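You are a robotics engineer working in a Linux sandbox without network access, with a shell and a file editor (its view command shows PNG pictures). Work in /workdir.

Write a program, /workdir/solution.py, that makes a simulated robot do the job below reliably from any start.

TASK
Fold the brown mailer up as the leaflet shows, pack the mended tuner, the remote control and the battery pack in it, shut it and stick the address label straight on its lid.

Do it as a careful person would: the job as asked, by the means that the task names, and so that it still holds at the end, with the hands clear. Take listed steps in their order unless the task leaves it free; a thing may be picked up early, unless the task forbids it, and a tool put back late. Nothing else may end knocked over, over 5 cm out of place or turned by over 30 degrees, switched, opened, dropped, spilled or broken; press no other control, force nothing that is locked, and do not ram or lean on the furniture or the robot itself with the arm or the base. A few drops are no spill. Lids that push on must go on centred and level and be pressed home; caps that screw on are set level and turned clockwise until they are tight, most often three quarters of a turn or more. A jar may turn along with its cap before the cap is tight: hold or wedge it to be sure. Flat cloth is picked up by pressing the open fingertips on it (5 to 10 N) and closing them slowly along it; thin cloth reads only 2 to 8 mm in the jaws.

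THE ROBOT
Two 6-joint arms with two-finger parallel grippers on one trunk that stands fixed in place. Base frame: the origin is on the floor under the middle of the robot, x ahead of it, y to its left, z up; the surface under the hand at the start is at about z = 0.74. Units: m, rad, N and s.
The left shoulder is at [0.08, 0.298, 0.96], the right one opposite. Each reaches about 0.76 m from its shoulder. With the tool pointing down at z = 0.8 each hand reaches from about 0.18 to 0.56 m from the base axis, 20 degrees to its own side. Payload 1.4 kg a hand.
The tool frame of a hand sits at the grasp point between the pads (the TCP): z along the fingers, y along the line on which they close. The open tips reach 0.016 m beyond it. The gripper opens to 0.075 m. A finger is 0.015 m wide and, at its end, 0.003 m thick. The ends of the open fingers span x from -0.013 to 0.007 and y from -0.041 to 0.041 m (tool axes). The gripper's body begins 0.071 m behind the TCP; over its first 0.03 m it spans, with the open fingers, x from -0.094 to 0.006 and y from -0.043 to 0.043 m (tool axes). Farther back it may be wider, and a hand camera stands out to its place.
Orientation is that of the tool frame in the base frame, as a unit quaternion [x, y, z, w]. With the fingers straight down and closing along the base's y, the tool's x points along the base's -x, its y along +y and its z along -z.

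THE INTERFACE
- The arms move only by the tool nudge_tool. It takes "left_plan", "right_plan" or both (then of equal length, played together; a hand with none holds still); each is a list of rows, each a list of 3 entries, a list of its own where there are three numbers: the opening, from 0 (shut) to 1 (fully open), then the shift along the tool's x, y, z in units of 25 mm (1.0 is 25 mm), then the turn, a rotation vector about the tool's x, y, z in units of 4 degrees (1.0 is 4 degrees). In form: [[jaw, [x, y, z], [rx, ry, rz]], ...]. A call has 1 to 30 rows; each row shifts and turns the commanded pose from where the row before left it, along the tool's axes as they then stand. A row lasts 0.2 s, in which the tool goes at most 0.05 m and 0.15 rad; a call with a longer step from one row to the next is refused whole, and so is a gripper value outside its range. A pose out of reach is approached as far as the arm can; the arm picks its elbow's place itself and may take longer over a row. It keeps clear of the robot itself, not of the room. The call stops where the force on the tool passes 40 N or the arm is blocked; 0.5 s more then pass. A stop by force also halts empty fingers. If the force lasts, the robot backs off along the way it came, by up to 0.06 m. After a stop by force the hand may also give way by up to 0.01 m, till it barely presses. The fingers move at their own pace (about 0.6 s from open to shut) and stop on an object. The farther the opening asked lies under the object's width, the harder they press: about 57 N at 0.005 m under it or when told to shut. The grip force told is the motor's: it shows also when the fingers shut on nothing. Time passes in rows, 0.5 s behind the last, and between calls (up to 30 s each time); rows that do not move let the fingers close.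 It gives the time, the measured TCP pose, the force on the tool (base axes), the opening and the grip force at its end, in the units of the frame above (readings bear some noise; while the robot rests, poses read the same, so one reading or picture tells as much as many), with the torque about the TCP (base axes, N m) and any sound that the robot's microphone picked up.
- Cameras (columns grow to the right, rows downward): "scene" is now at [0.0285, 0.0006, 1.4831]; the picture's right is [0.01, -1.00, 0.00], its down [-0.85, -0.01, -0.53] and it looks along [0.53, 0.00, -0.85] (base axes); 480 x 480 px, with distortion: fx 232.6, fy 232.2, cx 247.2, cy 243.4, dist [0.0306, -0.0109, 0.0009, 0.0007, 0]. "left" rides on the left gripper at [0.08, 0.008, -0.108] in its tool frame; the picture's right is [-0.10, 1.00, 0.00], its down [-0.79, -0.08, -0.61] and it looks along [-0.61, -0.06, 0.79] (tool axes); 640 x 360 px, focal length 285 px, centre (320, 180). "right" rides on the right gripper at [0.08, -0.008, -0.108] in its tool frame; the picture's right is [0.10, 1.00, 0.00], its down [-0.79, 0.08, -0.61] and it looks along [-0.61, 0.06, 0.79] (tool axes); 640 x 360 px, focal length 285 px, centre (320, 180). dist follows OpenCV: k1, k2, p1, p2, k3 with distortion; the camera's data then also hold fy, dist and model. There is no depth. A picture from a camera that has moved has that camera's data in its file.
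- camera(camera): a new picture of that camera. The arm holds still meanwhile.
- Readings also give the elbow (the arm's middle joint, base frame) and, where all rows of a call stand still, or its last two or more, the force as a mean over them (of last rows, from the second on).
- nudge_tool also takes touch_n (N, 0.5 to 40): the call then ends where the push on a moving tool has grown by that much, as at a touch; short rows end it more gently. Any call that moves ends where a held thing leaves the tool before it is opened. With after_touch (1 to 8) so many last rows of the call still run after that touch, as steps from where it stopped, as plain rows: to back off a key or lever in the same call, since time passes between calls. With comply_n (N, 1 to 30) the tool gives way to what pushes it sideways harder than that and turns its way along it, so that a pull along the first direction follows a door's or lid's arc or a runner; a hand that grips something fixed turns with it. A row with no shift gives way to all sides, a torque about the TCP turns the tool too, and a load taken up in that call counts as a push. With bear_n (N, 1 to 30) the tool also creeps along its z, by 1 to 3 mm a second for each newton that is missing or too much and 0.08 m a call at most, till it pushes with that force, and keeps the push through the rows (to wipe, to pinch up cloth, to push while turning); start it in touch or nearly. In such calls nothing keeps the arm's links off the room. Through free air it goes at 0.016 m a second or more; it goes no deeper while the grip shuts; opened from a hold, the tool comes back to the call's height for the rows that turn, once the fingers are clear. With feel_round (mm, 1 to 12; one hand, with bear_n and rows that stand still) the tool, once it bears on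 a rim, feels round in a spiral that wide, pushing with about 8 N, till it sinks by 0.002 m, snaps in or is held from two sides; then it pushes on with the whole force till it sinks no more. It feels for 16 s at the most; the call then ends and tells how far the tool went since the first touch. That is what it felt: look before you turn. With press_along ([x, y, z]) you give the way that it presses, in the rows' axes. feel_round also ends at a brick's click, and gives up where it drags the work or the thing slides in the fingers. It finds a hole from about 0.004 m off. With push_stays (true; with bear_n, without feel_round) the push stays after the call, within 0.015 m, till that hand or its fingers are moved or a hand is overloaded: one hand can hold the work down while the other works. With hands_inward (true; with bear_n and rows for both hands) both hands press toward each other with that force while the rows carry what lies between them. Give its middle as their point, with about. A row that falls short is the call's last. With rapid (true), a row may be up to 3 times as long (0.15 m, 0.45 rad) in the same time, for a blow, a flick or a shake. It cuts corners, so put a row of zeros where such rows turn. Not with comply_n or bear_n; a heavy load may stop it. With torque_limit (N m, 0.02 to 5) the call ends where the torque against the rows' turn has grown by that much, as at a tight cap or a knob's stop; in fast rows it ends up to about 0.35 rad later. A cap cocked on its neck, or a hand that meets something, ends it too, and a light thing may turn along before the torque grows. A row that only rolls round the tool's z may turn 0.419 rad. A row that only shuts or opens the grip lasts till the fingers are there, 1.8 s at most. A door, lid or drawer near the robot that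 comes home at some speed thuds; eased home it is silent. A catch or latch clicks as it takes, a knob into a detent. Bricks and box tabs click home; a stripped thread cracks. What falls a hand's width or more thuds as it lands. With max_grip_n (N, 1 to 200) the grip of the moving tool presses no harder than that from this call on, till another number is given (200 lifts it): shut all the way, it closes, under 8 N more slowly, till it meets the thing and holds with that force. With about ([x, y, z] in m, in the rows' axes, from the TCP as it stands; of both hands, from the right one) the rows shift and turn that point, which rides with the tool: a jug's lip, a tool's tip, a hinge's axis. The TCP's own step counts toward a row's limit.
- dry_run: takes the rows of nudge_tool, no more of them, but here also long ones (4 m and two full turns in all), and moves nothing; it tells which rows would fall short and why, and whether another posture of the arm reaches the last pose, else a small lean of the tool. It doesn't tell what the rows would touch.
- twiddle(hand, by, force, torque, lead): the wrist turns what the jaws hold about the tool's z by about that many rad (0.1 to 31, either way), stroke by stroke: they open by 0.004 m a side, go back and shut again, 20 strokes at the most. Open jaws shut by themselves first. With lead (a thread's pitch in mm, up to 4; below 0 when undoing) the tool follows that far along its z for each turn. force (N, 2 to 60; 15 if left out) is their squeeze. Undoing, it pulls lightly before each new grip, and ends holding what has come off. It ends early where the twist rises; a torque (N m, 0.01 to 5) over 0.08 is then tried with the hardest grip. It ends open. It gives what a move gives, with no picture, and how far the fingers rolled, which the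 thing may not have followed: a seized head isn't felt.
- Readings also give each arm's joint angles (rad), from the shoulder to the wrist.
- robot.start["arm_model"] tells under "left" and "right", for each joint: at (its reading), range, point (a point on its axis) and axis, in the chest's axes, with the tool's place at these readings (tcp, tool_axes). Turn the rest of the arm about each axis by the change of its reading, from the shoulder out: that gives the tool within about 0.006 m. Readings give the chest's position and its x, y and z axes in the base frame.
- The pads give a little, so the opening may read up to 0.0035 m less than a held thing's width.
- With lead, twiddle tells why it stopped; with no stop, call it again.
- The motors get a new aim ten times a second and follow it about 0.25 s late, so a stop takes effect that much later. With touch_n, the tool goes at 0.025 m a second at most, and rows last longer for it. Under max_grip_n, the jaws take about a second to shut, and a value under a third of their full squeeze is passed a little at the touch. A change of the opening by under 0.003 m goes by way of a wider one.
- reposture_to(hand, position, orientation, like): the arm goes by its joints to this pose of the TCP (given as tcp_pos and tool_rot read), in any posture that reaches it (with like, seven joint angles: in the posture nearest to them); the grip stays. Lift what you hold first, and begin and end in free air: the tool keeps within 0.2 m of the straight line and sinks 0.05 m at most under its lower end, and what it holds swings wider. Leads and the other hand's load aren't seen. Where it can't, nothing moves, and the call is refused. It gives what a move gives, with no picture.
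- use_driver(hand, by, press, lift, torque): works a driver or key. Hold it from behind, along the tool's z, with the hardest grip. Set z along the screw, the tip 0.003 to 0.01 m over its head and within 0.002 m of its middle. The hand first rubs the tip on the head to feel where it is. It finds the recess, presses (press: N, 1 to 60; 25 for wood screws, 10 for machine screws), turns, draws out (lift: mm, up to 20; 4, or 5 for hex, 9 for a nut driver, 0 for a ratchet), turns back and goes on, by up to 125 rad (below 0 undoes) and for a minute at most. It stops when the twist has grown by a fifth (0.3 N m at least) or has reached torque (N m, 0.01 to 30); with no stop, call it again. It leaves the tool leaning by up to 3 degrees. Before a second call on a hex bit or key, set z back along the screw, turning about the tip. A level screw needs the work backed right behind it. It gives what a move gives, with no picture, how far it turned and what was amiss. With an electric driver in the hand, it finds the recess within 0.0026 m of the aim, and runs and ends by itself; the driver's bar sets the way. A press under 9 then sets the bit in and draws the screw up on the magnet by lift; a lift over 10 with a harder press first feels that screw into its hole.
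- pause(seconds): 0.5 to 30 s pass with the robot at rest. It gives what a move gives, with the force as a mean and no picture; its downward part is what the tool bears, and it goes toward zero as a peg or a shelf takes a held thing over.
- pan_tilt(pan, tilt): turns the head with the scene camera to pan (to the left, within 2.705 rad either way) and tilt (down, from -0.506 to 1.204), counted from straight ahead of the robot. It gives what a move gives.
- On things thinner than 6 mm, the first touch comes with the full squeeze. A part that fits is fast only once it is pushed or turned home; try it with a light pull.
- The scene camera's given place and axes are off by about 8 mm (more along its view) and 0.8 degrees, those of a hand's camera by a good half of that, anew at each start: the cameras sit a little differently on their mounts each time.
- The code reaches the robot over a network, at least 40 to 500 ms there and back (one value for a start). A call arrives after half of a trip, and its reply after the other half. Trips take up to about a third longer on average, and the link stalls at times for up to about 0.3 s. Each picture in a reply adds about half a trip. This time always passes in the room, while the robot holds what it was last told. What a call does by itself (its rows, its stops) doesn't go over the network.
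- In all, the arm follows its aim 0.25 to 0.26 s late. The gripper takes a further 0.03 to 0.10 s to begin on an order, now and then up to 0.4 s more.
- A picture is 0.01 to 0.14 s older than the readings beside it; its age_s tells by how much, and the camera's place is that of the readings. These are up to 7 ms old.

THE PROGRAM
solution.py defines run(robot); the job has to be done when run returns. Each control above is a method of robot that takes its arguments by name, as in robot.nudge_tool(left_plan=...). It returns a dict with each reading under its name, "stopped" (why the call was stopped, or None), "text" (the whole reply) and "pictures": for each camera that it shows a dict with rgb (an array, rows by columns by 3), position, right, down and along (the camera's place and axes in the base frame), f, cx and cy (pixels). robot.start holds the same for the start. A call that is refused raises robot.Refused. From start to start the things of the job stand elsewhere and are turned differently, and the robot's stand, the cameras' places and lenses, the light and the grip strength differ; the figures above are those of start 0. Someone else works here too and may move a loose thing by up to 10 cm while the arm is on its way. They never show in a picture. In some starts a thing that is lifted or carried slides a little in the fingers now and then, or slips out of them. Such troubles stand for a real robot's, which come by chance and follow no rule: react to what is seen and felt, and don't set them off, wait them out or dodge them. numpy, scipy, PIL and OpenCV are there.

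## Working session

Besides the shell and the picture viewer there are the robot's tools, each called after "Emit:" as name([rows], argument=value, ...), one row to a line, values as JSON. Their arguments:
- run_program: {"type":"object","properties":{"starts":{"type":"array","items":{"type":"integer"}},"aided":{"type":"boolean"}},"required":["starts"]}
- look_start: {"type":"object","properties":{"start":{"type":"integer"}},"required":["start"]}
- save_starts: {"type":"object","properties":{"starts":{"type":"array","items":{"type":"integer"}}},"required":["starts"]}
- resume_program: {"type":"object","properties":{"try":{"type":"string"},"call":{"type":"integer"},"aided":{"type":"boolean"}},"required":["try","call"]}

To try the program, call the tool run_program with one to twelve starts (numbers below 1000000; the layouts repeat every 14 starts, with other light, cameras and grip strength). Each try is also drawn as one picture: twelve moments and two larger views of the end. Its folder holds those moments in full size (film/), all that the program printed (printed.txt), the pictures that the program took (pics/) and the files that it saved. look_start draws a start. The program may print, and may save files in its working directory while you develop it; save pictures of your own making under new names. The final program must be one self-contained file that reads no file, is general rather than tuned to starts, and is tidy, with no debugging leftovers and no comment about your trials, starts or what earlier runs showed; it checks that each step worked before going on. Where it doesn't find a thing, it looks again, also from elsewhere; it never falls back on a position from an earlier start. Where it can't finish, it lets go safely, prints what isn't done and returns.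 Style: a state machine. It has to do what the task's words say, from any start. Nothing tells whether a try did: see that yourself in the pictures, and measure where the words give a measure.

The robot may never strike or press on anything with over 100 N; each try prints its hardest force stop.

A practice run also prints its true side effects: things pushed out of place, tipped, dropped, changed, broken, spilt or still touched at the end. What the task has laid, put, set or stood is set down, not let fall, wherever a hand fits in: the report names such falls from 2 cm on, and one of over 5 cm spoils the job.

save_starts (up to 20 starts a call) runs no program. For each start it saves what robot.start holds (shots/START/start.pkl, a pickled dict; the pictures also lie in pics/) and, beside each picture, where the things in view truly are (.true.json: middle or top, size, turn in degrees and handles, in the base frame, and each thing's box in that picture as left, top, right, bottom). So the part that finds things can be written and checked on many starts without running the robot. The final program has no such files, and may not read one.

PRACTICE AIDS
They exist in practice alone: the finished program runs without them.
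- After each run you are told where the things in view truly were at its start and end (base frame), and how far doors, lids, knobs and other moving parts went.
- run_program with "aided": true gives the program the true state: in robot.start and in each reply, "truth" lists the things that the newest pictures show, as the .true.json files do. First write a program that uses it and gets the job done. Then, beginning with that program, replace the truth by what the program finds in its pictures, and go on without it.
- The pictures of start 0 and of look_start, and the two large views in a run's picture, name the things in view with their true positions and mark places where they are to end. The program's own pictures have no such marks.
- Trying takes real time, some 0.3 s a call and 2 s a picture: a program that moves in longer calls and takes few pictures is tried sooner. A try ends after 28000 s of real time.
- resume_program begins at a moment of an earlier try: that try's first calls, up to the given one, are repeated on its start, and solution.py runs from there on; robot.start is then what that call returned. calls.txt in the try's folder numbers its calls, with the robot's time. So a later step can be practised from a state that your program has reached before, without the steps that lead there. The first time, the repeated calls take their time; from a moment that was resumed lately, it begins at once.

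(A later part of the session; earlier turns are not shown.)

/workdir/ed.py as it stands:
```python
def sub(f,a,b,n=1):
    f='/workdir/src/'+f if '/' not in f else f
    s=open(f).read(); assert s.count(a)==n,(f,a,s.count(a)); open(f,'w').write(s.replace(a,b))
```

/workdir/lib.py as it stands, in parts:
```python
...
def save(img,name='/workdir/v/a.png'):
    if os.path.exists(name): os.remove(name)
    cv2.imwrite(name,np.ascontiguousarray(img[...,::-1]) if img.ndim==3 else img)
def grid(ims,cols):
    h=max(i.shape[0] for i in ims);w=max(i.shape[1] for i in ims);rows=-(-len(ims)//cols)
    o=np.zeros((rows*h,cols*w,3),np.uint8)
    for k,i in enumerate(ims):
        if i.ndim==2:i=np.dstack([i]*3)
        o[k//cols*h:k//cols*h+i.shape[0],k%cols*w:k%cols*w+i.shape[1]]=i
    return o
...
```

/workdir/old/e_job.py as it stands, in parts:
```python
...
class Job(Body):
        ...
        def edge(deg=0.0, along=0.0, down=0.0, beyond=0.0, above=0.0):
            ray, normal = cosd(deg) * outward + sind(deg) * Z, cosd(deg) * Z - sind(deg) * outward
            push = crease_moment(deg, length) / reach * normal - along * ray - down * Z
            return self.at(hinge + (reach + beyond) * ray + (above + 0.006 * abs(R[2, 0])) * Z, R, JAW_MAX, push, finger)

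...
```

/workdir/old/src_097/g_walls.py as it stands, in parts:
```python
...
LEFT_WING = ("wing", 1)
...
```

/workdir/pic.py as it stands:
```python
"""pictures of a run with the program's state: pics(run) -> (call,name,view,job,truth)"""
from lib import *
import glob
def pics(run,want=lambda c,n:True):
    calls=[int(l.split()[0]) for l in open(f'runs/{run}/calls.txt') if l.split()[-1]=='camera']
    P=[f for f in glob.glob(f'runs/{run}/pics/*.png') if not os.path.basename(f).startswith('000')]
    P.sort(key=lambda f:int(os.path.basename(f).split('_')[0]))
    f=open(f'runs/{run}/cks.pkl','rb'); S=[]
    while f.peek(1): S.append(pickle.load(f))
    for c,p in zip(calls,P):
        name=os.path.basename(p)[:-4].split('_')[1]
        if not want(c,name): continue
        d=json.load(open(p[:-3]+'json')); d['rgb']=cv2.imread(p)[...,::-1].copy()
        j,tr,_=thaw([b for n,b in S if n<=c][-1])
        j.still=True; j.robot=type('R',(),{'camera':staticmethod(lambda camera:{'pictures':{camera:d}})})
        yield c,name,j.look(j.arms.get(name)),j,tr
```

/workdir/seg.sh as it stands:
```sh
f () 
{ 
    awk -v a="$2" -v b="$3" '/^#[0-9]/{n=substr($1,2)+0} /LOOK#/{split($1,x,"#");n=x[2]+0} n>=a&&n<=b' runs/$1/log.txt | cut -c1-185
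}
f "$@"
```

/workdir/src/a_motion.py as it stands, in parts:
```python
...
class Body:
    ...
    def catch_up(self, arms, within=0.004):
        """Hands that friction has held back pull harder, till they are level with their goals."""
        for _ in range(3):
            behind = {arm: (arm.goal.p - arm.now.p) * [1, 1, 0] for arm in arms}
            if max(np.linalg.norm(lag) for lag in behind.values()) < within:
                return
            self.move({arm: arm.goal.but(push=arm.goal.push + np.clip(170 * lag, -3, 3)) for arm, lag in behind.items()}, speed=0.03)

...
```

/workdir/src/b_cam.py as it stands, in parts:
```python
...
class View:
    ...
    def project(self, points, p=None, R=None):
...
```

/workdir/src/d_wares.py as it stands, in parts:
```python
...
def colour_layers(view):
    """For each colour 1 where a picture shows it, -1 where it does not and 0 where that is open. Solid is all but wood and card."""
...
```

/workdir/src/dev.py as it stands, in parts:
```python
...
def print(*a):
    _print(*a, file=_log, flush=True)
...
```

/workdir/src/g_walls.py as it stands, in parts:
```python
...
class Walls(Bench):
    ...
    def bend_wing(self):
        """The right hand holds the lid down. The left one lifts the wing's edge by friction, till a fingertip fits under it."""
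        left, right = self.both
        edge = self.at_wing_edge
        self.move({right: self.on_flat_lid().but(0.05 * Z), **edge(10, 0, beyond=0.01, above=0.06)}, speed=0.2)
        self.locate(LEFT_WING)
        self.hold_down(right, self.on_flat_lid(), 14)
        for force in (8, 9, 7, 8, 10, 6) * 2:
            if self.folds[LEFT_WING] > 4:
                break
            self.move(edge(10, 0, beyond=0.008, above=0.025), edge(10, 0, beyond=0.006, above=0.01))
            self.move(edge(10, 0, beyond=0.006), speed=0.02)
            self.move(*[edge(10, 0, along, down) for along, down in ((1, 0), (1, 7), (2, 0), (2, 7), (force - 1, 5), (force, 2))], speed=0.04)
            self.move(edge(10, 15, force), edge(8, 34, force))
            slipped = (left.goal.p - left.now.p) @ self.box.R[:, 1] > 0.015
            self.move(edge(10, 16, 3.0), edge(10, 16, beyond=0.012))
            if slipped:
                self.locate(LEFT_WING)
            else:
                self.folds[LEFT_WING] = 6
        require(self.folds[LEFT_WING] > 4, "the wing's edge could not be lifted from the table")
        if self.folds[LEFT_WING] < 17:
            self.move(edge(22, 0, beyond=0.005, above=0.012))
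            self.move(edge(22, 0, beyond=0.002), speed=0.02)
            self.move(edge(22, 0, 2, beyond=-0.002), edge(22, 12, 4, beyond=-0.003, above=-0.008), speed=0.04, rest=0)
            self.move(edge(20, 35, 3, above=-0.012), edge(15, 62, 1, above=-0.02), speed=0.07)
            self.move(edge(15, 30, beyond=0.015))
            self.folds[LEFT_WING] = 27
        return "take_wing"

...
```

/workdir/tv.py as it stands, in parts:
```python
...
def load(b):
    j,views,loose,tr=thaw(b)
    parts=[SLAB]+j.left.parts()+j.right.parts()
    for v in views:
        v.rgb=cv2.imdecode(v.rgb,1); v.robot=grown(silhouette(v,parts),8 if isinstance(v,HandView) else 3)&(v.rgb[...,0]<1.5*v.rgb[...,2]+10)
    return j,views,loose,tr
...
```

```bash
cd /workdir && bash seg.sh 108_start76 180 230 | head -60; echo; for r in runs/108_* runs/106_*; do echo "== $r"; grep -E "bend_wing\+(25|26)|take_wing\+(3|7|9)" $r/log.txt | head -5 | cut -c1-130; done
```

```text
#183 release+9: (337,112)y-3  | le(0,-2,0)F(-1,-1,0)
#184 release+11: (337,112)y-3  | le(-1,0,-4)F(2,1,-1)
#185 release+12: (337,112)y-3  | le(0,0,-1)F(4,0,1)
#186 release+9: (337,112)y-3  | re(4,2,4)F(1,1,0)
#187 release+11: (336,111)y-3  | re(0,-1,-4)F(0,0,-2)
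#189 release+12: (336,111)y-3  | re(-2,-1,-1)F(4,0,2)
## assess call 189 t 312 15:53:42
   LOOK#193 assess+5 q0.41 0.4s mv(-1,4,-0) err(2,5,0.2) 
   LOOK#193 assess+5 q0.41 0.3s mv(-1,4,-0) err(2,5,0.2) 
   LOOK#193 assess+5 q0.41 0.4s mv(-1,4,-0) err(2,5,0.2) 
#194 assess+7: (336,111)y-3  | le(-2,0,-3)F(0,-1,3) re(1,-1,-2)F(0,-1,2)
   LOOK#198 assess+8 q0.38 1.3s mv(-0,-2,0) err(2,3,0.2) F=-4 B=-2 Lid=3 lo=-2/0 lt=6/0 ro=-0/-0 rt=8/0
   LOOK#198 assess+8 q0.38 1.2s mv(-0,-2,0) err(2,3,0.2) F=-4 B=-2 Lid=3 lo=-2/0 lt=6/0 ro=-0/-0 rt=8/0
   LOOK#198 assess+8 q0.38 1.2s mv(-0,-2,0) err(2,3,0.2) F=-4 B=-2 Lid=3 lo=-2/0 lt=6/0 ro=-0/-0 rt=8/0
   LOOK#201 assess+9 q0.38 2.0s mv(0,0,0) err(2,3,0.3) F=-4 B=-3 Lid=4 T=2 lfe=-2/0 lbe=-3 lo=-1/0 lt=9/0 li=-4/-0 lw=14 rfe=-3/0 rbe=-1/0 ro=-1/-0 rt=7/0 ri=-1/0 rw=-2
#202 park+1: (336,111)y-3  | le(0,-1,-2)F(-3,-2,-2) re(-2,1,-4)F(-3,2,-2)
## make_room call 202 t 331 15:54:10
## square_blank call 202 t 331 15:54:10
## bend_wing call 202 t 331 15:54:10
#203 bend_wing+4: (336,111)y-3  | le(-2,-1,-4)F(-6,1,1) re(1,3,1)F(0,0,1)
   LOOK#208 bend_wing+5 q0.40 0.5s mv(1,1,-0) err(2,4,-0.1) lw=20/14
#209 hold_down+1: (336,111)y-3  | re(-3,1,-6)F(1,2,4)
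#210 hold_down+2: (338,112)y-3  | re(-1,3,5)F(-1,1,6)
#211 hold_down+3: (339,112)y-3  | re(-3,0,2)F(-6,-2,18)
## take_wing call 211 t 343 15:54:25
#212 take_wing+2: (339,112)y-3  | le(-4,0,-7)F(0,2,2)
   LOOK#216 take_wing+3 q0.41 0.5s mv(0,-1,0) err(-1,2,0.0) T=5/0 lw=14/14
take_wing: the wing does not stay bent
## FAILED take_wing
## release call 219 t 347 15:54:37
#222 release+9: (339,113)y-3  | le(1,-1,1)F(0,1,0)
#223 release+11: (339,113)y-3  | le(-2,1,-2)F(-1,0,-3)
#224 release+12: (339,113)y-3  | le(-1,-1,1)F(3,0,2)
#225 release+9: (339,113)y-3  | re(1,4,4)F(2,1,0)
#226 release+11: (338,112)y-3  | re(0,-1,-3)F(2,2,-1)
#228 release+12: (338,112)y-3  | re(-2,1,0)F(3,-2,2)
## assess call 228 t 374 15:55:06

== runs/108_start57
#127 bend_wing+25: (363,28)y-2 lw=51 | le(1,8,2)F(-7,5,1)
#128 bend_wing+26: (363,28)y-2 lw=23 | le(0,4,-1)F(7,0,-1)
   LOOK#133 take_wing+3 q0.36 0.5s mv(-0,-2,0) err(-0,-0,0.4) lw=23/23
#135 take_wing+7: (364,30)y-3 lw=28 | le(-3,2,-4)F(-4,0,2)w11.5
#136 take_wing+9: (364,30)y-3 lw=35 | le(-2,1,0)F(-8,1,3)w2.6
== runs/108_start64
#133 bend_wing+25: (330,-19)y1 lw=51 | le(-1,5,2)F(-5,5,1)
#134 bend_wing+26: (330,-19)y1 lw=23 | le(-1,3,-2)F(5,-2,-1)
   LOOK#139 take_wing+3 q0.38 0.5s mv(-1,-2,-0) err(0,0,-0.0) lw=22/23
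#141 take_wing+7: (330,-18)y1 lw=29 | le(-3,2,-4)F(-4,2,2)w11.6
#142 take_wing+9: (330,-18)y1 lw=34 | le(-3,1,-1)F(-7,3,5)w2.5
== runs/108_start75
#115 bend_wing+25: (367,-45)y1 lw=61 | le(3,-3,8)F(-5,5,1)
#116 bend_wing+26: (367,-45)y1 lw=28 | le(-1,2,-2)F(7,-3,0)
   LOOK#121 take_wing+3 q0.38 0.4s mv(1,-1,0) err(2,-1,-0.9) lw=31/28
#123 take_wing+7: (367,-45)y1  | le(-3,-1,-2)F(-4,1,3)w12.0
#124 take_wing+9: (367,-45)y1 lw=35 | le(-4,-2,0)F(-7,1,3)w2.3
== runs/108_start76
#116 bend_wing+25: (336,103)y1 lw=43 | le(-1,8,-1)F(-1,4,-3)
#117 bend_wing+26: (336,103)y1 lw=17 | le(-3,5,-4)F(4,0,-1)
   LOOK#122 take_wing+3 q0.42 0.5s mv(-2,-2,-0) err(-0,1,-0.8) lw=18/17
#124 take_wing+7: (340,111)y-3 lw=12 | le(-1,19,-4)F(-8,6,4)w12.4
#125 take_wing+9: (342,113)y-4 lw=14 | le(4,20,-4)F(-7,5,4)
== runs/108_start77
#114 bend_wing+25: (343,-25)y2 lw=46 | le(3,12,2)F(-6,7,2)
#115 bend_wing+26: (343,-25)y2 lw=20 | le(-1,2,-5)F(6,-2,-1)
   LOOK#120 take_wing+3 q0.38 0.5s mv(1,-1,-0) err(2,0,-0.3) T=4/0 lw=19/20
#122 take_wing+7: (344,-24)y1 lw=27 | le(1,3,-3)F(-3,1,2)w12.1
#123 take_wing+9: (344,-24)y1 lw=34 | le(0,0,0)F(-3,3,4)w2.3
== runs/108_start79
#100 bend_wing+25: (357,115)y0 lw=45 | le(-1,14,0)F(-2,4,-1)
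#101 bend_wing+26: (357,115)y0 lw=19 | le(-4,4,-4)F(6,0,-1)
   LOOK#106 take_wing+3 q0.41 0.5s mv(-0,-1,0) err(1,0,0.3) lw=20/19
#108 take_wing+7: (358,115)y0 lw=27 | le(-2,1,-5)F(-6,-1,2)w11.9
#109 take_wing+9: (358,115)y0 lw=34 | le(-1,0,-2)F(-5,1,3)w2.4
== runs/108_start80
#138 bend_wing+25: (367,50)y2 lw=56 | le(0,1,0)F(-6,3,0)
#139 bend_wing+26: (367,50)y2 lw=25 | le(-1,2,-3)F(6,0,-1)
   LOOK#144 take_wing+3 q0.39 0.4s mv(-0,0,0) err(1,-0,0.4) lw=28/25
#146 take_wing+7: (367,52)y2  | le(0,4,-3)F(-5,1,2)w12.3
#147 take_wing+9: (367,52)y2 lw=34 | le(-1,-3,-2)F(-5,1,4)w2.4
== runs/108_start83
#121 bend_wing+25: (340,49)y0 lw=53 | le(0,5,0)F(-7,5,2)
#122 bend_wing+26: (340,49)y0 lw=25 | le(-5,2,-4)F(5,-1,-2)
   LOOK#127 take_wing+3 q0.37 0.5s mv(1,1,-0) err(1,-0,0.1) lw=24/25
#129 take_wing+7: (341,50)y0 lw=28 | le(-3,4,-3)F(-3,0,2)w12.3
#130 take_wing+9: (341,50)y0 lw=35 | le(-1,1,-1)F(-6,2,3)w2.5
== runs/108_start84
== runs/108_start86
#130 bend_wing+25: (365,-25)y-1 lw=54 | le(2,3,3)F(-8,6,1)
#131 bend_wing+26: (365,-25)y-1 lw=25 | le(-1,5,-5)F(6,-1,-2)
   LOOK#136 take_wing+3 q0.41 0.5s mv(-0,-2,-0) err(2,-1,-0.4) T=7/0 lw=25/25
#138 take_wing+7: (366,-23)y-2 lw=29 | le(1,1,-3)F(-5,0,2)w12.2
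#139 take_wing+9: (366,-23)y-2 lw=35 | le(1,0,-1)F(5,0,0)w2.3
== runs/108_start87
#134 bend_wing+25: (356,-49)y-1 lw=54 | le(2,3,2)F(-8,7,0)
#135 bend_wing+26: (356,-49)y-1 lw=24 | le(2,3,-2)F(6,-1,-1)
   LOOK#140 take_wing+3 q0.40 0.5s mv(3,-1,0) err(-0,0,-0.0) lw=25/24
#142 take_wing+7: (356,-49)y-1 lw=26 | le(-3,1,-6)F(-5,1,2)w11.9
#143 take_wing+9: (356,-48)y-1 lw=35 | le(-2,-1,-1)F(-6,2,4)w2.3
== runs/108_start88
#133 bend_wing+25: (361,-8)y3 lw=53 | le(2,6,1)F(-4,5,2)
#134 bend_wing+26: (361,-8)y3 lw=24 | le(1,4,-2)F(6,-2,-1)
   LOOK#139 take_wing+3 q0.38 0.5s mv(1,1,-0) err(2,-1,-1.0) lw=23/24
#141 take_wing+7: (362,-8)y2 lw=27 | le(-2,4,-3)F(-5,1,2)w12.3
#142 take_wing+9: (362,-8)y2 lw=34 | le(-1,2,1)F(-5,3,4)w2.5
== runs/106_start57
#125 bend_wing+25: (366,38)y0  | le(-37,-11,-24)F(-5,1,0)
#126 bend_wing+26: (366,38)y0  | le(-28,3,-25)F(7,-1,-2)
   LOOK#131 take_wing+3 q0.36 0.4s mv(0,-0,-0) err(0,0,0.4) lw=-0/0
#173 bend_wing+25: (361,40)y0 lw=52 | le(-1,7,0)F(-5,5,2)
#174 bend_wing+26: (361,40)y0 lw=23 | le(-1,2,-2)F(7,0,0)
== runs/106_start64
#117 bend_wing+25: (324,-14)y-4 lw=47 | le(-1,10,0)F(-4,5,1)
#118 bend_wing+26: (324,-14)y-4 lw=20 | le(0,3,-2)F(7,-1,-1)
   LOOK#123 take_wing+3 q0.36 0.4s mv(-1,-1,-0) err(1,1,-0.1) lw=20/20
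#125 take_wing+7: (325,-14)y-4 lw=26 | le(-3,3,-6)F(-4,0,2)w12.0
#126 take_wing+9: (325,-14)y-4 lw=34 | le(-3,1,-2)F(-5,2,4)w2.5
== runs/106_start68
#86 bend_wing+25: (364,-37)y-2 lw=59 | le(-3,3,5)F(0,2,2)
#87 bend_wing+26: (364,-37)y-2 lw=27 | le(-4,3,-11)F(4,-2,-2)
   LOOK#92 take_wing+3 q0.37 0.4s mv(1,-3,-0) err(1,-4,-0.3) Lid=5/0 lw=26/27 rw=5/0
#94 take_wing+7: (364,-36)y-2 lw=29 | le(-4,1,-5)F(-5,1,2)w11.9
#95 take_wing+9: (364,-36)y-2 lw=35 | le(-3,0,-2)F(-2,1,1)w2.4
== runs/106_start70
#104 bend_wing+25: (368,8)y1 lw=53 | le(1,7,4)F(-5,5,3)
#105 bend_wing+26: (368,8)y1 lw=24 | le(0,3,-3)F(8,-2,-1)
   LOOK#110 take_wing+3 q0.39 0.5s mv(-0,-3,0) err(-0,-5,0.0) lw=23/24
#112 take_wing+7: (369,8)y1 lw=30 | le(-2,0,-3)F(-5,0,2)w12.2
#113 take_wing+9: (369,8)y1 lw=35 | le(-2,0,-2)F(-7,3,4)w2.3
== runs/106_start71
#138 bend_wing+25: (363,33)y-2 lw=38 | le(1,18,-3)F(-6,7,2)
#139 bend_wing+26: (363,33)y-2 lw=15 | le(-3,1,-6)F(4,-2,-1)
   LOOK#144 take_wing+3 q0.37 0.5s mv(-1,0,-0) err(-1,-1,-0.0) lw=16/15
#146 take_wing+7: (363,33)y-2 lw=26 | le(-1,4,-5)F(-5,2,2)w12.1
#147 take_wing+9: (363,33)y-2 lw=34 | le(-1,2,0)F(-6,2,4)w2.4
== runs/106_start72
#99 bend_wing+25: (366,-25)y0 lw=58 | le(0,1,2)F(-9,6,1)
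#100 bend_wing+26: (366,-25)y0 lw=27 | le(0,3,-3)F(7,-2,-1)
   LOOK#105 take_wing+3 q0.38 0.3s mv(-0,-1,0) err(-1,0,-0.6) lw=27/27
#107 take_wing+7: (366,-25)y0 lw=30 | le(-1,1,-2)F(-6,1,2)w12.0
#108 take_wing+9: (366,-25)y0 lw=35 | le(-1,1,-1)F(-5,3,4)w2.4
== runs/106_start73
#103 bend_wing+25: (356,-54)y-4 lw=56 | le(1,1,3)F(-8,6,2)
#104 bend_wing+26: (356,-54)y-4 lw=26 | le(-1,2,-3)F(9,-3,-1)
   LOOK#109 take_wing+3 q0.42 0.3s mv(0,-0,0) err(-1,1,0.0) lw=26/26
#111 take_wing+7: (356,-53)y-4 lw=29 | le(0,0,-3)F(-5,2,2)w11.9
#112 take_wing+9: (356,-53)y-4 lw=35 | le(1,-1,1)F(-1,1,-1)w2.4
== runs/106_start74
#125 bend_wing+25: (360,-8)y2 lw=48 | le(1,8,2)F(-7,6,2)
#126 bend_wing+26: (360,-8)y2 lw=21 | le(-1,0,-2)F(7,-2,-2)
   LOOK#131 take_wing+3 q0.37 0.4s mv(-1,-2,-0) err(0,-1,-0.7) lw=21/21
#133 take_wing+7: (362,-5)y0 lw=28 | le(-1,1,-3)F(-4,1,2)w11.7
#134 take_wing+9: (362,-5)y0 lw=35 | le(-1,0,1)F(-7,2,4)w2.4
== runs/106_start75
#129 bend_wing+25: (369,-45)y1 lw=57 | le(2,2,3)F(-6,6,1)
#130 bend_wing+26: (369,-45)y1 lw=26 | le(0,2,-3)F(7,-3,-1)
   LOOK#135 take_wing+3 q0.37 0.3s mv(-1,-1,0) err(1,-1,-0.2) T=4/0 lw=30/26
#137 take_wing+7: (369,-45)y1  | le(-3,1,-4)F(-4,1,3)w12.2
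#138 take_wing+9: (369,-45)y1 lw=34 | le(-3,-1,1)F(-7,2,3)w2.3
== runs/106_start76
#117 bend_wing+25: (332,82)y3 lw=51 | le(0,5,1)F(0,2,-2)
#118 bend_wing+26: (332,82)y3 lw=22 | le(-1,4,-3)F(6,0,-1)
   LOOK#123 take_wing+3 q0.35 0.4s mv(1,-1,0) err(2,1,-0.2) lw=23/22
#125 take_wing+7: (332,83)y3 lw=29 | le(-3,0,-2)F(-5,0,2)w12.1
#126 take_wing+9: (332,83)y3 lw=34 | le(-3,0,1)F(-6,3,4)w2.5
== runs/106_start77
#115 bend_wing+25: (341,-27)y2 lw=41 | le(3,16,0)F(-6,8,2)
#116 bend_wing+26: (341,-27)y2 lw=17 | le(0,1,-4)F(5,-2,-1)
   LOOK#121 take_wing+3 q0.37 0.4s mv(1,-1,-0) err(3,-0,0.1) lw=16/17
#123 take_wing+7: (341,-26)y2 lw=26 | le(1,3,-5)F(-5,2,3)w12.1
#124 take_wing+9: (341,-26)y2 lw=34 | le(2,0,2)F(-2,2,0)w2.3
== runs/106_start81
#108 bend_wing+25: (370,-27)y0 lw=46 | le(2,10,3)F(-8,8,2)
#109 bend_wing+26: (370,-27)y0 lw=20 | le(-3,3,-3)F(8,-3,0)
   LOOK#114 take_wing+3 q0.40 0.3s mv(0,-0,-0) err(0,-1,0.3) lw=20/20
#116 take_wing+7: (371,-25)y0 lw=26 | le(-2,3,-4)F(-5,1,2)w12.0
#117 take_wing+9: (371,-25)y0 lw=35 | le(-1,1,1)F(-6,2,4)w2.3
```

```bash
cd /workdir && cat src/e_bench.py && grep -n "def catch_up" -A14 src/a_motion.py
```

```text
# ---------------------------------------------------------------- working at the mailer

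TABLE = 0.74
WINGS = LEFT_WING, RIGHT_WING = ("wing", 1), ("wing", -1)


class Bench(Body):
    def __init__(self, robot):
        super().__init__(robot)
        self.head, self.box, self.folds = None, None, dict.fromkeys(PANELS, 0.0)
        self.fast = {}  # the folds that can no longer move
        self.gains = dict.fromkeys((*HANDS, "scene"), np.ones(3))  # of red, green and blue, by camera
        self.visits, self.failures = Counter(), Counter()  # by state

    def parked(self, arm):
        return Pose([0.28, arm.side * 0.42, 1.0], ori(arm.side * 20, 12), JAW_MAX)

    def park(self):
        self.move({arm: self.parked(arm) for arm in self.both}, speed=0.2)

    def look(self, arm=None):
        """A picture from a hand or from the head, with the robot's own parts marked."""
        if not self.still:
            self.settle()
            self.regain_aims()
            self.settle()
        name = arm.hand if arm else "scene"
        picture = self.robot.camera(camera=name)["pictures"][name]
        view = HandView(picture, arm) if arm else View(picture)
        view.balance(self.gains[name])
        if self.head and not arm:
            view.p, view.R = self.head
        grey = view.rgb[..., 0] < 1.5 * view.rgb[..., 2] + 10
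        view.robot = grown(silhouette(view, [SLAB] + self.left.parts() + self.right.parts()), 8 if arm else 3) & grey
        return view

    def measure_colours(self, camera, views):
        """Takes the colour cast out of a camera's pictures, by the flat blank that some of them show."""
        card = self.box.patch((-0.06, 0.24), (-0.09, 0.09), CARD)
        self.gains[camera] = CARD_COLOUR / np.median(np.vstack([view.samples(card, view.raw) for view in views]), 0)
        for view in views:
            view.balance(self.gains[camera])

    def viewpoint(self, arm, target, turn, pitch, roll, distance):
        """A pose in which the hand's camera looks at a point, pitched no further than the arm needs."""
        for more in range(0, 60, 5):
            R = ori(arm.bearing(target) + arm.side * turn, pitch + more, arm.side * roll)
            pose = Pose(target - R @ (CAMERA + distance * unit([-0.61, 0, 0.79])), R, JAW_MAX)
            pose.p += [max(0, 0.2 - (pose.p + R @ CAMERA)[0], 0.22 - (pose.p + R @ WRIST)[0]), 0, max(0, target[2] + 0.05 - pose.p[2])]
            if arm.reaches(pose):
                break
        return pose

    def find_blank(self):
        """The head looks for the flat blank; gives its picture."""
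        self.park()
        for pan, tilt in ((0.0, 1.05), (0.15, 1.15), (-0.15, 0.95)):
            self.take(self.robot.pan_tilt(pan=pan, tilt=tilt))
            self.head, self.box, self.still = None, Frame([0.35, 0, TABLE], 0), False
            view = self.look()
            self.measure_colours("scene", [view])
            self.box = match_creases(view, self.box, 0.2, np.arange(-50, 51, 2))[0]
            self.measure_colours("scene", [view])
            if read_blank(view, self.box):
                return view
        raise Failed("the flat mailer is not to be seen")

    def measure_arms(self):
        """Each hand's camera looks at the blank from several sides, which tells where the fingers truly are."""
        views = {arm: [] for arm in self.both}
        for arm in self.both:
            nearer = min(0, 0.4 * arm.side * self.box.o[1]) * vec(1, -arm.side, 0) + 0.01 * self.failures["survey"] * X
            for u, v, *outlook in ((0.0, 0.0, 15, -15, -10, 0.26), (0.01, 0.03, -25, 5, 20, 0.22), (0.03, 0.0, 5, -10, 70, 0.22),
                                   (0.0, -0.05, 5, 20, 0, 0.23), (0.11, 0.02, 25, 0, -20, 0.24), (0.02, 0.08, 30, -10, -40, 0.21)):
                self.move({arm: self.viewpoint(arm, self.box.out([u, arm.side * v, 0]) + nearer, *outlook)}, speed=0.18)
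                views[arm].append(self.look(arm))
            self.measure_colours(arm.hand, views[arm])
            self.move({arm: arm.goal.but(by=0.08 * Z)}, {arm: self.parked(arm)}, speed=0.2)
        read = [view for arm in self.both for view in read_hand_views(views[arm], self.box)]
        self.box = fit_arms(read, self.box, {arm: find_fingertips(views[arm]) for arm in self.both})
        require(len(agreeing(read, self.box)) >= 8, "the two hands' pictures of the mailer do not agree")

    def measure_head(self, earlier):
        """Places the head's camera by the blank, which must not have moved since an earlier picture; gives the new one."""
        view = self.look()
        require(read_blank(view, self.box) and np.median(np.abs(line_misses(view, self.box, earlier.seen))) < 0.6,
                "the mailer moved while the arms were measured")
        self.head = view.p, view.R
        return view

    def match_mailer(self, reach, guesses):
        """All cameras look where the mailer lies and how its panels stand, searching from guessed folds by {panel: degrees either way}."""
        views = [self.look(arm) for arm in (*self.both, None)]
        reach = {panel: deg for panel, deg in reach.items() if panel not in self.fast}
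        frame, folds, fit = max((track_mailer(views, self.box, {**guess, **self.fast}, reach) for guess in guesses), key=lambda found: found[2])
        require(fit > 0.2, "the mailer does not look as it should")
        self.box = frame
        self.folds.update({panel: folds[panel] for panel in ("lid", *WINGS, *reach)} | self.fast)
        return views

    def locate(self, *loose, within=0.05):
        """Looks at the mailer; the loose panels may stand well off where they are expected."""
        before = self.box
        self.match_mailer({"back": 6} | {panel: {"back": 12, "front": 12, "lid": 18}.get(panel, 32) for panel in loose}, [self.folds])
        require(np.linalg.norm(self.box.o - before.o) < within, "the mailer has moved")

    # -- poses and small skills

    def at(self, p, R, jaw=0.0, push=(0, 0, 0), finger=0):
        """A pose given in the mailer's axes; with finger 1 or -1, p is the place of that fingertip."""
        R = self.box.R @ R
        return Pose(self.box.out(p) - finger * jaw / 2 * R[:, 1], R, jaw, self.box.R @ vec(*push))

    def on(self, panel, folds, p, R, jaw=0.0, push=(0, 0, 0), finger=0):
        """A pose given on the flat blank, carried along with a panel."""
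        turn, shift = placement(panel, folds)
        return self.at(turn @ vec(*p) + shift, turn @ R, jaw, turn @ vec(*push), finger)

    def hold_down(self, arm, pose, force):
        self.move({arm: pose.but(0.012 * Z)}, speed=0.15)
        self.move({arm: pose}, speed=0.025)
        self.move({arm: pose.but(push=-force * Z)})

    def let_up(self, arm, height=0.03):
        self.move({arm: arm.goal.but()}, {arm: arm.goal.but(height * Z)})

    def let_go(self, arms, jaw):
        """Hands ease off where they are and open."""
        self.move({arm: arm.now for arm in arms}, lead=0)
        self.move({arm: arm.goal.but(jaw=jaw) for arm in arms}, rest=3, lead=0, max_grip_n=200)

    def lies_at(self, goal, distance=0.012, angle=4):
        return np.linalg.norm(goal.o - self.box.o) < distance and abs(goal.yaw - self.box.yaw) < angle

    def slide(self, arms, goal, down=0.0):
        """Hands that have hold of the mailer slide it to a frame."""
        start = self.box
        grips = {arm: (start.into(arm.goal.p), start.R.T @ arm.goal.R, arm.goal.jaw, -down * Z) for arm in arms}
        keys = []
        for share in np.linspace(0.2, 1, 5):
            self.box = start.toward(goal, share)
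            keys.append({arm: self.at(*grip) for arm, grip in grips.items()})
        self.move(*keys, speed=0.07)

    def slide_home(self, arm, goal):
        """A hand that has hold of the mailer slides it till it is seen to lie at a frame."""
        for _ in range(3):
            if self.lies_at(goal):
                return
            self.slide([arm], goal)
            self.locate()

    def bear_on(self, arm, force):
        """A hand that has hold of the mailer presses it on the table."""
        self.move({arm: arm.goal.but(push=-0.6 * force * Z)}, speed=0.04)
        self.move({arm: arm.goal.but(arm.now.p - arm.goal.p, push=-force * Z)})

    def drag(self, goal, u, v, z):
        """Both hands press on the mailer, one each side of its middle, and slide it to a frame."""
        def spot(arm, share):
            return self.box.toward(goal, share).out([u, arm.side * v, z])

        def hands(share, up=0.0, down=0.0, pull=0.0):
            return {arm: Pose(spot(arm, share) + up * Z, ori(-arm.side * 60, 24), 0.0,
                              pull * unit(spot(arm, share + 0.01) - spot(arm, share)) - down * Z) for arm in self.both}

        for _ in range(3):
            if self.lies_at(goal):
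                return
            self.move(hands(0, 0.06), speed=0.2)
            self.locate()
            self.move(hands(0, 0.012))
            self.move(hands(0), hands(0, down=4), speed=0.025)
            self.move(*[hands(share, down=4, pull=2) for share in np.linspace(0, 1, 6)], speed=0.06)
            self.catch_up(self.both)
            self.move(hands(1), hands(1, 0.07))
            self.box = goal
            self.locate(within=0.2)
        require(self.lies_at(goal, 0.02, 7), "the mailer could not be slid into place")
340:    def catch_up(self, arms, within=0.004):
341-        """Hands that friction has held back pull harder, till they are level with their goals."""
342-        for _ in range(3):
343-            behind = {arm: (arm.goal.p - arm.now.p) * [1, 1, 0] for arm in arms}
344-            if max(np.linalg.norm(lag) for lag in behind.values()) < within:
345-                return
346-            self.move({arm: arm.goal.but(push=arm.goal.push + np.clip(170 * lag, -3, 3)) for arm, lag in behind.items()}, speed=0.03)
347-
348-    def grip(self, arms, jaw, force=200, rest=3):
349-        """Sets the opening of some hands, which otherwise go on as they are."""
350-        self.move({arm: arm.goal.but(jaw=jaw, push=arm.goal.push) for arm in arms}, rest=rest, max_grip_n=force)
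351-
352-    def play(self, aims, options):
353-        """Sends aims as rows. Goes on gently after the fingers have lost touch, and once after a jolt; any other stop fails the step."""
354-        self.still, jolts = False, 0
```

```bash
cd /workdir && python3 - <<'E'
from ed import sub
sub('g_walls.py','''        if self.folds[LEFT_WING] < 17:''','''        if self.folds[LEFT_WING] < 27:''')
sub('g_walls.py','''edge(15, 62, 1, above=-0.02), speed=0.07)
''','''edge(15, 62, 1, above=-0.02), speed=0.07)
            self.catch_up([left])
''')
E
cat lib.py | head -60; ls shots | head -40; ls shots/1000 shots/1000/pics; cat runs/108_start84/log.txt | head -60 | cut -c1-150; cat src/b_cam.py
```

```text
"""offline access to the program's code: from lib import *"""
import os,sys
os.makedirs('/tmp/lib',exist_ok=True); _d=os.getcwd(); os.chdir('/tmp/lib')
import glob as _g
_src=''.join(open(os.environ.get('TRACK',f) if f.endswith('d_track.py') else f).read() for f in sorted(_g.glob('/workdir/src/[a-z]_*.py'))+['/workdir/src/dev.py'])
for _a in os.environ.get('SUBS','').split(';;'):
    if _a: _x,_y=_a.split('=>'); assert _x in _src,_x; _src=_src.replace(_x,_y)
exec(compile(_src,'src','exec')); os.chdir(_d); print=_print
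def save(img,name='/workdir/v/a.png'):
    if os.path.exists(name): os.remove(name)
    cv2.imwrite(name,np.ascontiguousarray(img[...,::-1]) if img.ndim==3 else img)
def grid(ims,cols):
    h=max(i.shape[0] for i in ims);w=max(i.shape[1] for i in ims);rows=-(-len(ims)//cols)
    o=np.zeros((rows*h,cols*w,3),np.uint8)
    for k,i in enumerate(ims):
        if i.ndim==2:i=np.dstack([i]*3)
        o[k//cols*h:k//cols*h+i.shape[0],k%cols*w:k%cols*w+i.shape[1]]=i
    return o
import json
def shot(n):
    st=pickle.load(open(f'/workdir/shots/{n}/start.pkl','rb'));T={}
    for c in ['scene','left','right']:
        for t in json.load(open(f'/workdir/shots/{n}/pics/000_{c}.true.json'))['things']: T[t['name']]=t
    t=T['brown mailer'];return st,T,Frame([*t['centre'][:2],0.74],t['yaw']+90)
def topview(v,B,us,vs,step,z=0.0):
    u,w=np.meshgrid(np.arange(us[1],us[0],-step),np.arange(vs[1],vs[0],-step),indexing='ij')
    return v.warp(B.out(np.stack([u,w,np.full_like(u,z)],-1))).copy()
def looks(run):
    f=open(f'/workdir/runs/{run}/looks.pkl','rb')
    while f.peek(1): yield pickle.load(f)
0
1
10
1000
1001
1002
1003
1004
1005
1006
1007
1008
1009
1010
1011
1012
1013
1014
1015
1016
1017
1018
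1019
11
12
13
2
3
4
5
6
7
8
9
shots/1000:
pics
start.pkl

shots/1000/pics:
000_left.json
000_left.png
000_left.true.json
000_right.json
000_right.png
000_right.true.json
000_scene.json
000_scene.png
000_scene.true.json
## survey call 0 t 0 15:47:48
#5 measure_arms+7: (385,107)y27  | le(-2,2,-3)F(-1,4,0)
#8 measure_arms+7: (385,107)y27  | le(-1,2,-1)F(2,-4,-1)
#11 measure_arms+7: (385,107)y27  | le(-1,1,-1)F(-4,5,0)
#14 measure_arms+7: (385,107)y27  | le(-2,3,-2)F(1,-3,-1)
#17 measure_arms+7: (385,107)y27  | le(-1,2,0)F(-3,2,0)
#20 measure_arms+7: (385,107)y27  | le(-1,3,-1)F(2,-4,-1)
#23 measure_arms+10: (385,107)y27  | le(1,-1,2)F(-1,-1,-1)
#24 measure_arms+7: (385,107)y27  | re(-2,0,-1)F(-5,-3,0)
#27 measure_arms+7: (385,107)y27  | re(-1,0,-3)F(5,3,-1)
#30 measure_arms+7: (385,107)y27  | re(-1,1,-1)F(-7,-3,1)
#34 measure_arms+7: (385,107)y27  | re(-2,0,-2)F(3,2,-1)
#37 measure_arms+7: (385,107)y27  | re(-1,-1,-2)F(-6,-3,0)
#40 measure_arms+7: (385,107)y27  | re(-5,-3,-3)F(7,2,-1)
#43 measure_arms+10: (385,107)y27  | re(1,3,-1)F(-2,3,-3)
   FIND mended scene m0.95 [332. 511.] -1.5 err(-444,180,30.5) z0.749 t0
#46 seek+8: (385,107)y27  | le(1,0,-2)F(-3,1,0)
   FIND mended left m1.04 [362. 507.] 2.0 err(-414,176,34.0) z0.749 t0
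#49 seek+8: (385,107)y27  | le(1,-1,-1)F(4,0,0)
   FIND mended left m0.94 [361. 506.] 1.0 err(-415,175,33.0) z0.749 t0
#52 seek+8: (385,107)y27  | le(0,-2,-2)F(-8,4,-1)
   FIND mended left m0.86 [779. 336.] -31.5 err(3,5,0.5) z0.749 t0
#56 seek+8: (385,107)y27  | le(-2,3,-3)F(5,-2,0)
   FIND mended left m1.14 [328. 507.] -1.0 err(-448,176,31.0) z0.749 t0
survey: the mended tuner is not to be seen
## FAILED survey
## release call 61 t 90 15:49:24
#64 release+9: (385,107)y27  | le(0,-1,-1)F(-1,0,-1)
   !! miss left 16 [-21  28  71  82  90   0]
#65 release+11: (385,107)y27  | le(-3,1,-5)F(5,0,2)
   !! miss left 8 [-28  -6 101  73  88  -8]
#66 release+12: (385,107)y27  | le(-1,-2,-1)F(3,0,1)
## survey call 66 t 100 15:49:31
#67 park+1: (385,107)y27  | le(0,-2,0)F(0,0,-1) re(0,1,-1)F(-2,1,-2)
#71 measure_arms+7: (385,107)y27  | le(0,1,-3)F(-2,4,0)
#74 measure_arms+7: (385,107)y27  | le(-1,2,-1)F(2,-4,-2)
#77 measure_arms+7: (385,107)y27  | le(0,0,-1)F(-2,5,0)
#80 measure_arms+7: (385,107)y27  | le(-3,1,-2)F(1,-4,-1)
#83 measure_arms+7: (385,107)y27  | le(0,2,-2)F(-3,4,-1)
#86 measure_arms+7: (385,107)y27  | le(-4,2,-3)F(2,-2,-1)
#89 measure_arms+10: (385,107)y27  | le(0,2,2)F(-1,0,-2)
#90 measure_arms+7: (385,107)y27  | re(-4,1,-3)F(-4,-2,0)
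#93 measure_arms+7: (385,107)y27  | re(-1,-2,-4)F(5,1,-1)
#96 measure_arms+7: (385,107)y27  | re(6,3,3)F(1,0,1)
#100 measure_arms+7: (385,107)y27  | re(-1,1,-2)F(4,2,-1)
#103 measure_arms+7: (385,107)y27  | re(-2,-1,-3)F(-7,-2,0)
#106 measure_arms+7: (385,107)y27  | re(-5,-2,-6)F(-2,0,2)
   !! miss right 9 [-26  -3 100  76  88  -7]
#109 measure_arms+10: (385,107)y27  | re(-4,-2,1)F(-2,3,-2)
   FIND mended scene m0.96 [332. 510.] -1.5 err(-444,179,30.5) z0.749 t0
#112 seek+8: (385,107)y27  | le(0,-2,-1)F(-3,-1,0)
   FIND mended left m1.04 [361. 507.] 1.5 err(-415,176,33.5) z0.749 t0
#115 seek+8: (385,107)y27  | le(-3,-1,-1)F(2,0,-1)
   FIND mended left m0.95 [305. 696.] 85.0 err(-471,365,27.0) z0.749 t0
#118 seek+8: (385,107)y27  | le(0,-2,-3)F(-8,3,-1)
   FIND mended left m0.86 [777. 336.] -31.5 err(1,5,0.5) z0.749 t0
#122 seek+8: (385,107)y27  | le(0,1,-2)F(5,-1,1)
   FIND mended left m1.13 [328. 507.] 0.0 err(-448,176,32.0) z0.749 t0
survey: the mended tuner is not to be seen
## FAILED survey


# ---------------------------------------------------------------- pictures

class View:
    """A picture with its camera; p and R (columns right, down, along) may be corrected afterwards."""
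    doubt = (0.008, 0.012)  # m, rad by which they may be off

    def __init__(self, picture):
        self.rgb = self.raw = np.asarray(picture["rgb"], np.uint8)
        self.robot = np.zeros(self.rgb.shape[:2], bool)  # where it shows the robot's own parts
        self.p = np.array(picture["position"], float)
        self.R = Rotation.from_matrix(np.array([picture[k] for k in ("right", "down", "along")]).T).as_matrix()
        self.f = vec(picture["f"], picture.get("fy", picture["f"]))
        self.c = vec(picture["cx"], picture["cy"]) - 0.5
        self.dist = np.array(picture.get("dist", np.zeros(5)), float)
        self.size = self.rgb.shape[1::-1]

    def balance(self, gain):
        self.rgb = np.minimum(self.raw * gain + 0.5, 255 * min(1, *gain)).astype(np.uint8)

    def project(self, points, p=None, R=None):
        local = (np.asarray(points) - (self.p if p is None else p)) @ (self.R if R is None else R)
        depth = np.maximum(local[..., 2], 1e-3)
        x, y = np.clip(local[..., 0] / depth, -50, 50), np.clip(local[..., 1] / depth, -50, 50)
        if self.dist.any():
            k1, k2, p1, p2, _ = self.dist
            r2 = np.minimum(x * x + y * y, 2.5)
            gain = 1 + r2 * (k1 + k2 * r2) + 2 * (p1 * y + p2 * x)
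            x, y = x * gain + p2 * r2, y * gain + p1 * r2
        return np.stack([x * self.f[0] + self.c[0], y * self.f[1] + self.c[1]], -1)

    def inside(self, pixels, margin=0):
        return ((pixels >= margin) & (pixels <= np.array(self.size) - 1 - margin)).all(-1)

    def warp(self, points, image=None):
        """The picture's colours at a grid of points."""
        uv = self.project(points).astype(np.float32)
        return cv2.remap(self.rgb if image is None else image, uv[..., 0], uv[..., 1], cv2.INTER_LINEAR)

    def samples(self, points, image):
        """An image's values at those of a grid of points that are in view and not behind the robot."""
        return self.warp(points, image)[self.warp(points, np.float32(~self.robot)) > 0.99]
```

```bash
cd /workdir && grep -n "FIND" -B12 -A6 src/dev.py | head -60; ls runs/108_start84
```

```text
118-    if TR: t = TR['brown mailer']; j.bias = (j.box.o[:2] - t['centre'][:2], j.box.yaw - t['yaw']); print('bias', j.bias)
119-Job.choose_places = choose_places
120-_parking = Job.plan_parking
121-def plan_parking(j, thing, *zones):
122-    t0 = time.process_time(); f = j.goods[thing]
123-    r = _parking(j, thing, *zones)
124-    if not r: print('PLAN fails', thing.name, f.o, f.yaw, f'{time.process_time() - t0:.0f}s'); return
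125-    print('PLAN', thing.name, f.o[:2].round(2), round(wrap(f.yaw, 180)), r[0], '->', r[1].o[:2].round(2), round(r[1].yaw), f'{time.process_time() - t0:.0f}s'); return r
126-Job.plan_parking = plan_parking
127-_find = find_thing
128-def find_thing(view, thing, near, *a):
129-    F, m = _find(view, thing, near, *a); t = TR.get(thing.name) if thing.name in FRESH else None
130:    print(f'   FIND {thing.name[:6]} {getattr(getattr(view, "arm", 0), "hand", "scene")} m{m:.2f}', (F.o[:2] * 1e3).round(), f'{F.yaw:.1f}',
131-          'err(%.0f,%.0f,%.1f) z%.3f t%d' % (*(F.o[:2] - t['centre'][:2]) * 1e3, wrap(F.yaw - t['yaw'], 90), t['centre'][2], t['tilt']) if t else '')
132-    return F, m
133-COUNT = {}
134-def machine(j, state, until=()):
135-    global holds, STATE
136-    if mocked(j):
calls.txt
cks.pkl
film
film.png
log.txt
looks.pkl
pics
printed.txt
solution.py
```

```bash
cd /workdir && cat > ds.py <<'E'
"""dataset of goods views: ds.py -> /tmp/ds.pkl list of (run,call,name,view,truth,box)"""
from pic import *
import re
out=[]
for d in sorted(glob.glob('runs/10[568]_start*')):
    run=os.path.basename(d)
    calls=[int(l.split()[0]) for l in open(f'runs/{run}/calls.txt') if l.split()[-1]=='camera']
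    want={}; last=0
    for l in open(f'{d}/log.txt'):
        m=re.match(r'#(\d+) (\S+):',l)
        if m: last=int(m[1]); tag=m[2]
        if 'FIND' in l and 'addres' not in l:
            c=next((c for c in calls if c>last),None)
            if c and c not in want and 'find_inside' not in tag: want[c]=tag
    want=dict(list(want.items())[:6])
    for c,name,view,j,tr in pics(run,lambda c,n:c in want):
        if hasattr(view,'arm'): view.arm=None
        out.append((run,c,name,want[c],view,tr,j.box,[t.name for t in j.goods]))
    print(run,list(want.items()),flush=True)
pickle.dump(out,open('/tmp/ds.pkl','wb'))
E
time python3 ds.py 2>&1 | tail -8 | cut -c1-200
```

```text
108_start77 [(44, 'measure_arms+10'), (47, 'pick_up+3'), (59, 'pick_up+3'), (71, 'pick_up+3'), (442, 'pack+2'), (446, 'pick_up+3')]
108_start79 [(44, 'measure_arms+10'), (47, 'pick_up+3'), (59, 'pick_up+3'), (429, 'pack+2'), (432, 'pick_up+3'), (453, 'pack+2')]
108_start80 [(44, 'measure_arms+10'), (47, 'pick_up+3'), (59, 'pick_up+3'), (71, 'pick_up+3'), (462, 'pack+2'), (465, 'pick_up+3')]
108_start83 [(44, 'measure_arms+10'), (47, 'pick_up+3'), (55, 'seek_again+1'), (58, 'pick_up+3'), (433, 'pack+2'), (436, 'pick_up+3')]
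108_start84 [(45, 'measure_arms+10'), (48, 'seek+8'), (51, 'seek+8'), (55, 'seek+8'), (58, 'seek+8'), (111, 'measure_arms+10')]
108_start86 [(44, 'measure_arms+10'), (47, 'pick_up+3'), (78, 'pick_up+3'), (437, 'pack+2'), (440, 'pick_up+3'), (461, 'pack+2')]
108_start87 [(44, 'measure_arms+10'), (47, 'pick_up+3'), (59, 'pick_up+3'), (74, 'seek_again+1'), (77, 'pick_up+3'), (447, 'pack+2')]
108_start88 [(44, 'measure_arms+10'), (47, 'pick_up+3'), (59, 'pick_up+3'), (71, 'pick_up+3'), (449, 'pack+2'), (452, 'pick_up+3')]
real	0m26.538s
user	0m6.356s
sys	0m6.701s
```

```bash
cd /workdir && cat > dv.py <<'E'
from lib import *
D=pickle.load(open('/tmp/ds.pkl','rb'))
ims=[]
for run,c,name,tag,v,tr,box,goods in D:
    if name=='scene' and tag.startswith('measure') and int(run.split('start')[1])%14==0 and c<50:
        t=tr['mended tuner']; p=v.project(np.array(t['centre'])).astype(int)
        L=colour_layers(v)
        sl=np.s_[p[1]-25:p[1]+25,p[0]-25:p[0]+25]
        ims+= [cv2.resize(x,None,fx=6,fy=6,interpolation=cv2.INTER_NEAREST) for x in (v.rgb[sl],((L['solid'][sl]+1)*127).astype(np.uint8),((L['black'][sl]+1)*127).astype(np.uint8))]
        print(run,v.rgb[p[1],p[0]-8:p[0]+9].tolist())
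save(grid(ims,3))
E
python3 dv.py
```

```text
105_start56 [[147, 137, 99], [149, 139, 102], [150, 141, 106], [144, 138, 108], [118, 116, 94], [78, 80, 66], [52, 58, 50], [46, 55, 51], [70, 82, 77], [126, 143, 135], [170, 190, 178], [188, 209, 196], [198, 219, 206], [178, 196, 185], [179, 193, 185], [153, 162, 156], [82, 87, 80]]
106_start70 [[127, 104, 68], [129, 107, 74], [130, 110, 82], [111, 96, 74], [68, 58, 44], [66, 61, 53], [49, 46, 43], [50, 49, 46], [85, 86, 81], [172, 174, 166], [200, 203, 190], [202, 206, 191], [167, 170, 156], [186, 188, 175], [143, 144, 134], [62, 62, 55], [37, 35, 30]]
108_start84 [[154, 132, 89], [154, 133, 90], [155, 134, 93], [155, 136, 98], [149, 133, 98], [120, 108, 79], [76, 68, 46], [57, 51, 36], [63, 60, 46], [106, 104, 87], [128, 125, 106], [106, 101, 79], [108, 101, 75], [129, 119, 87], [139, 124, 88], [138, 118, 79], [137, 116, 78]]
```

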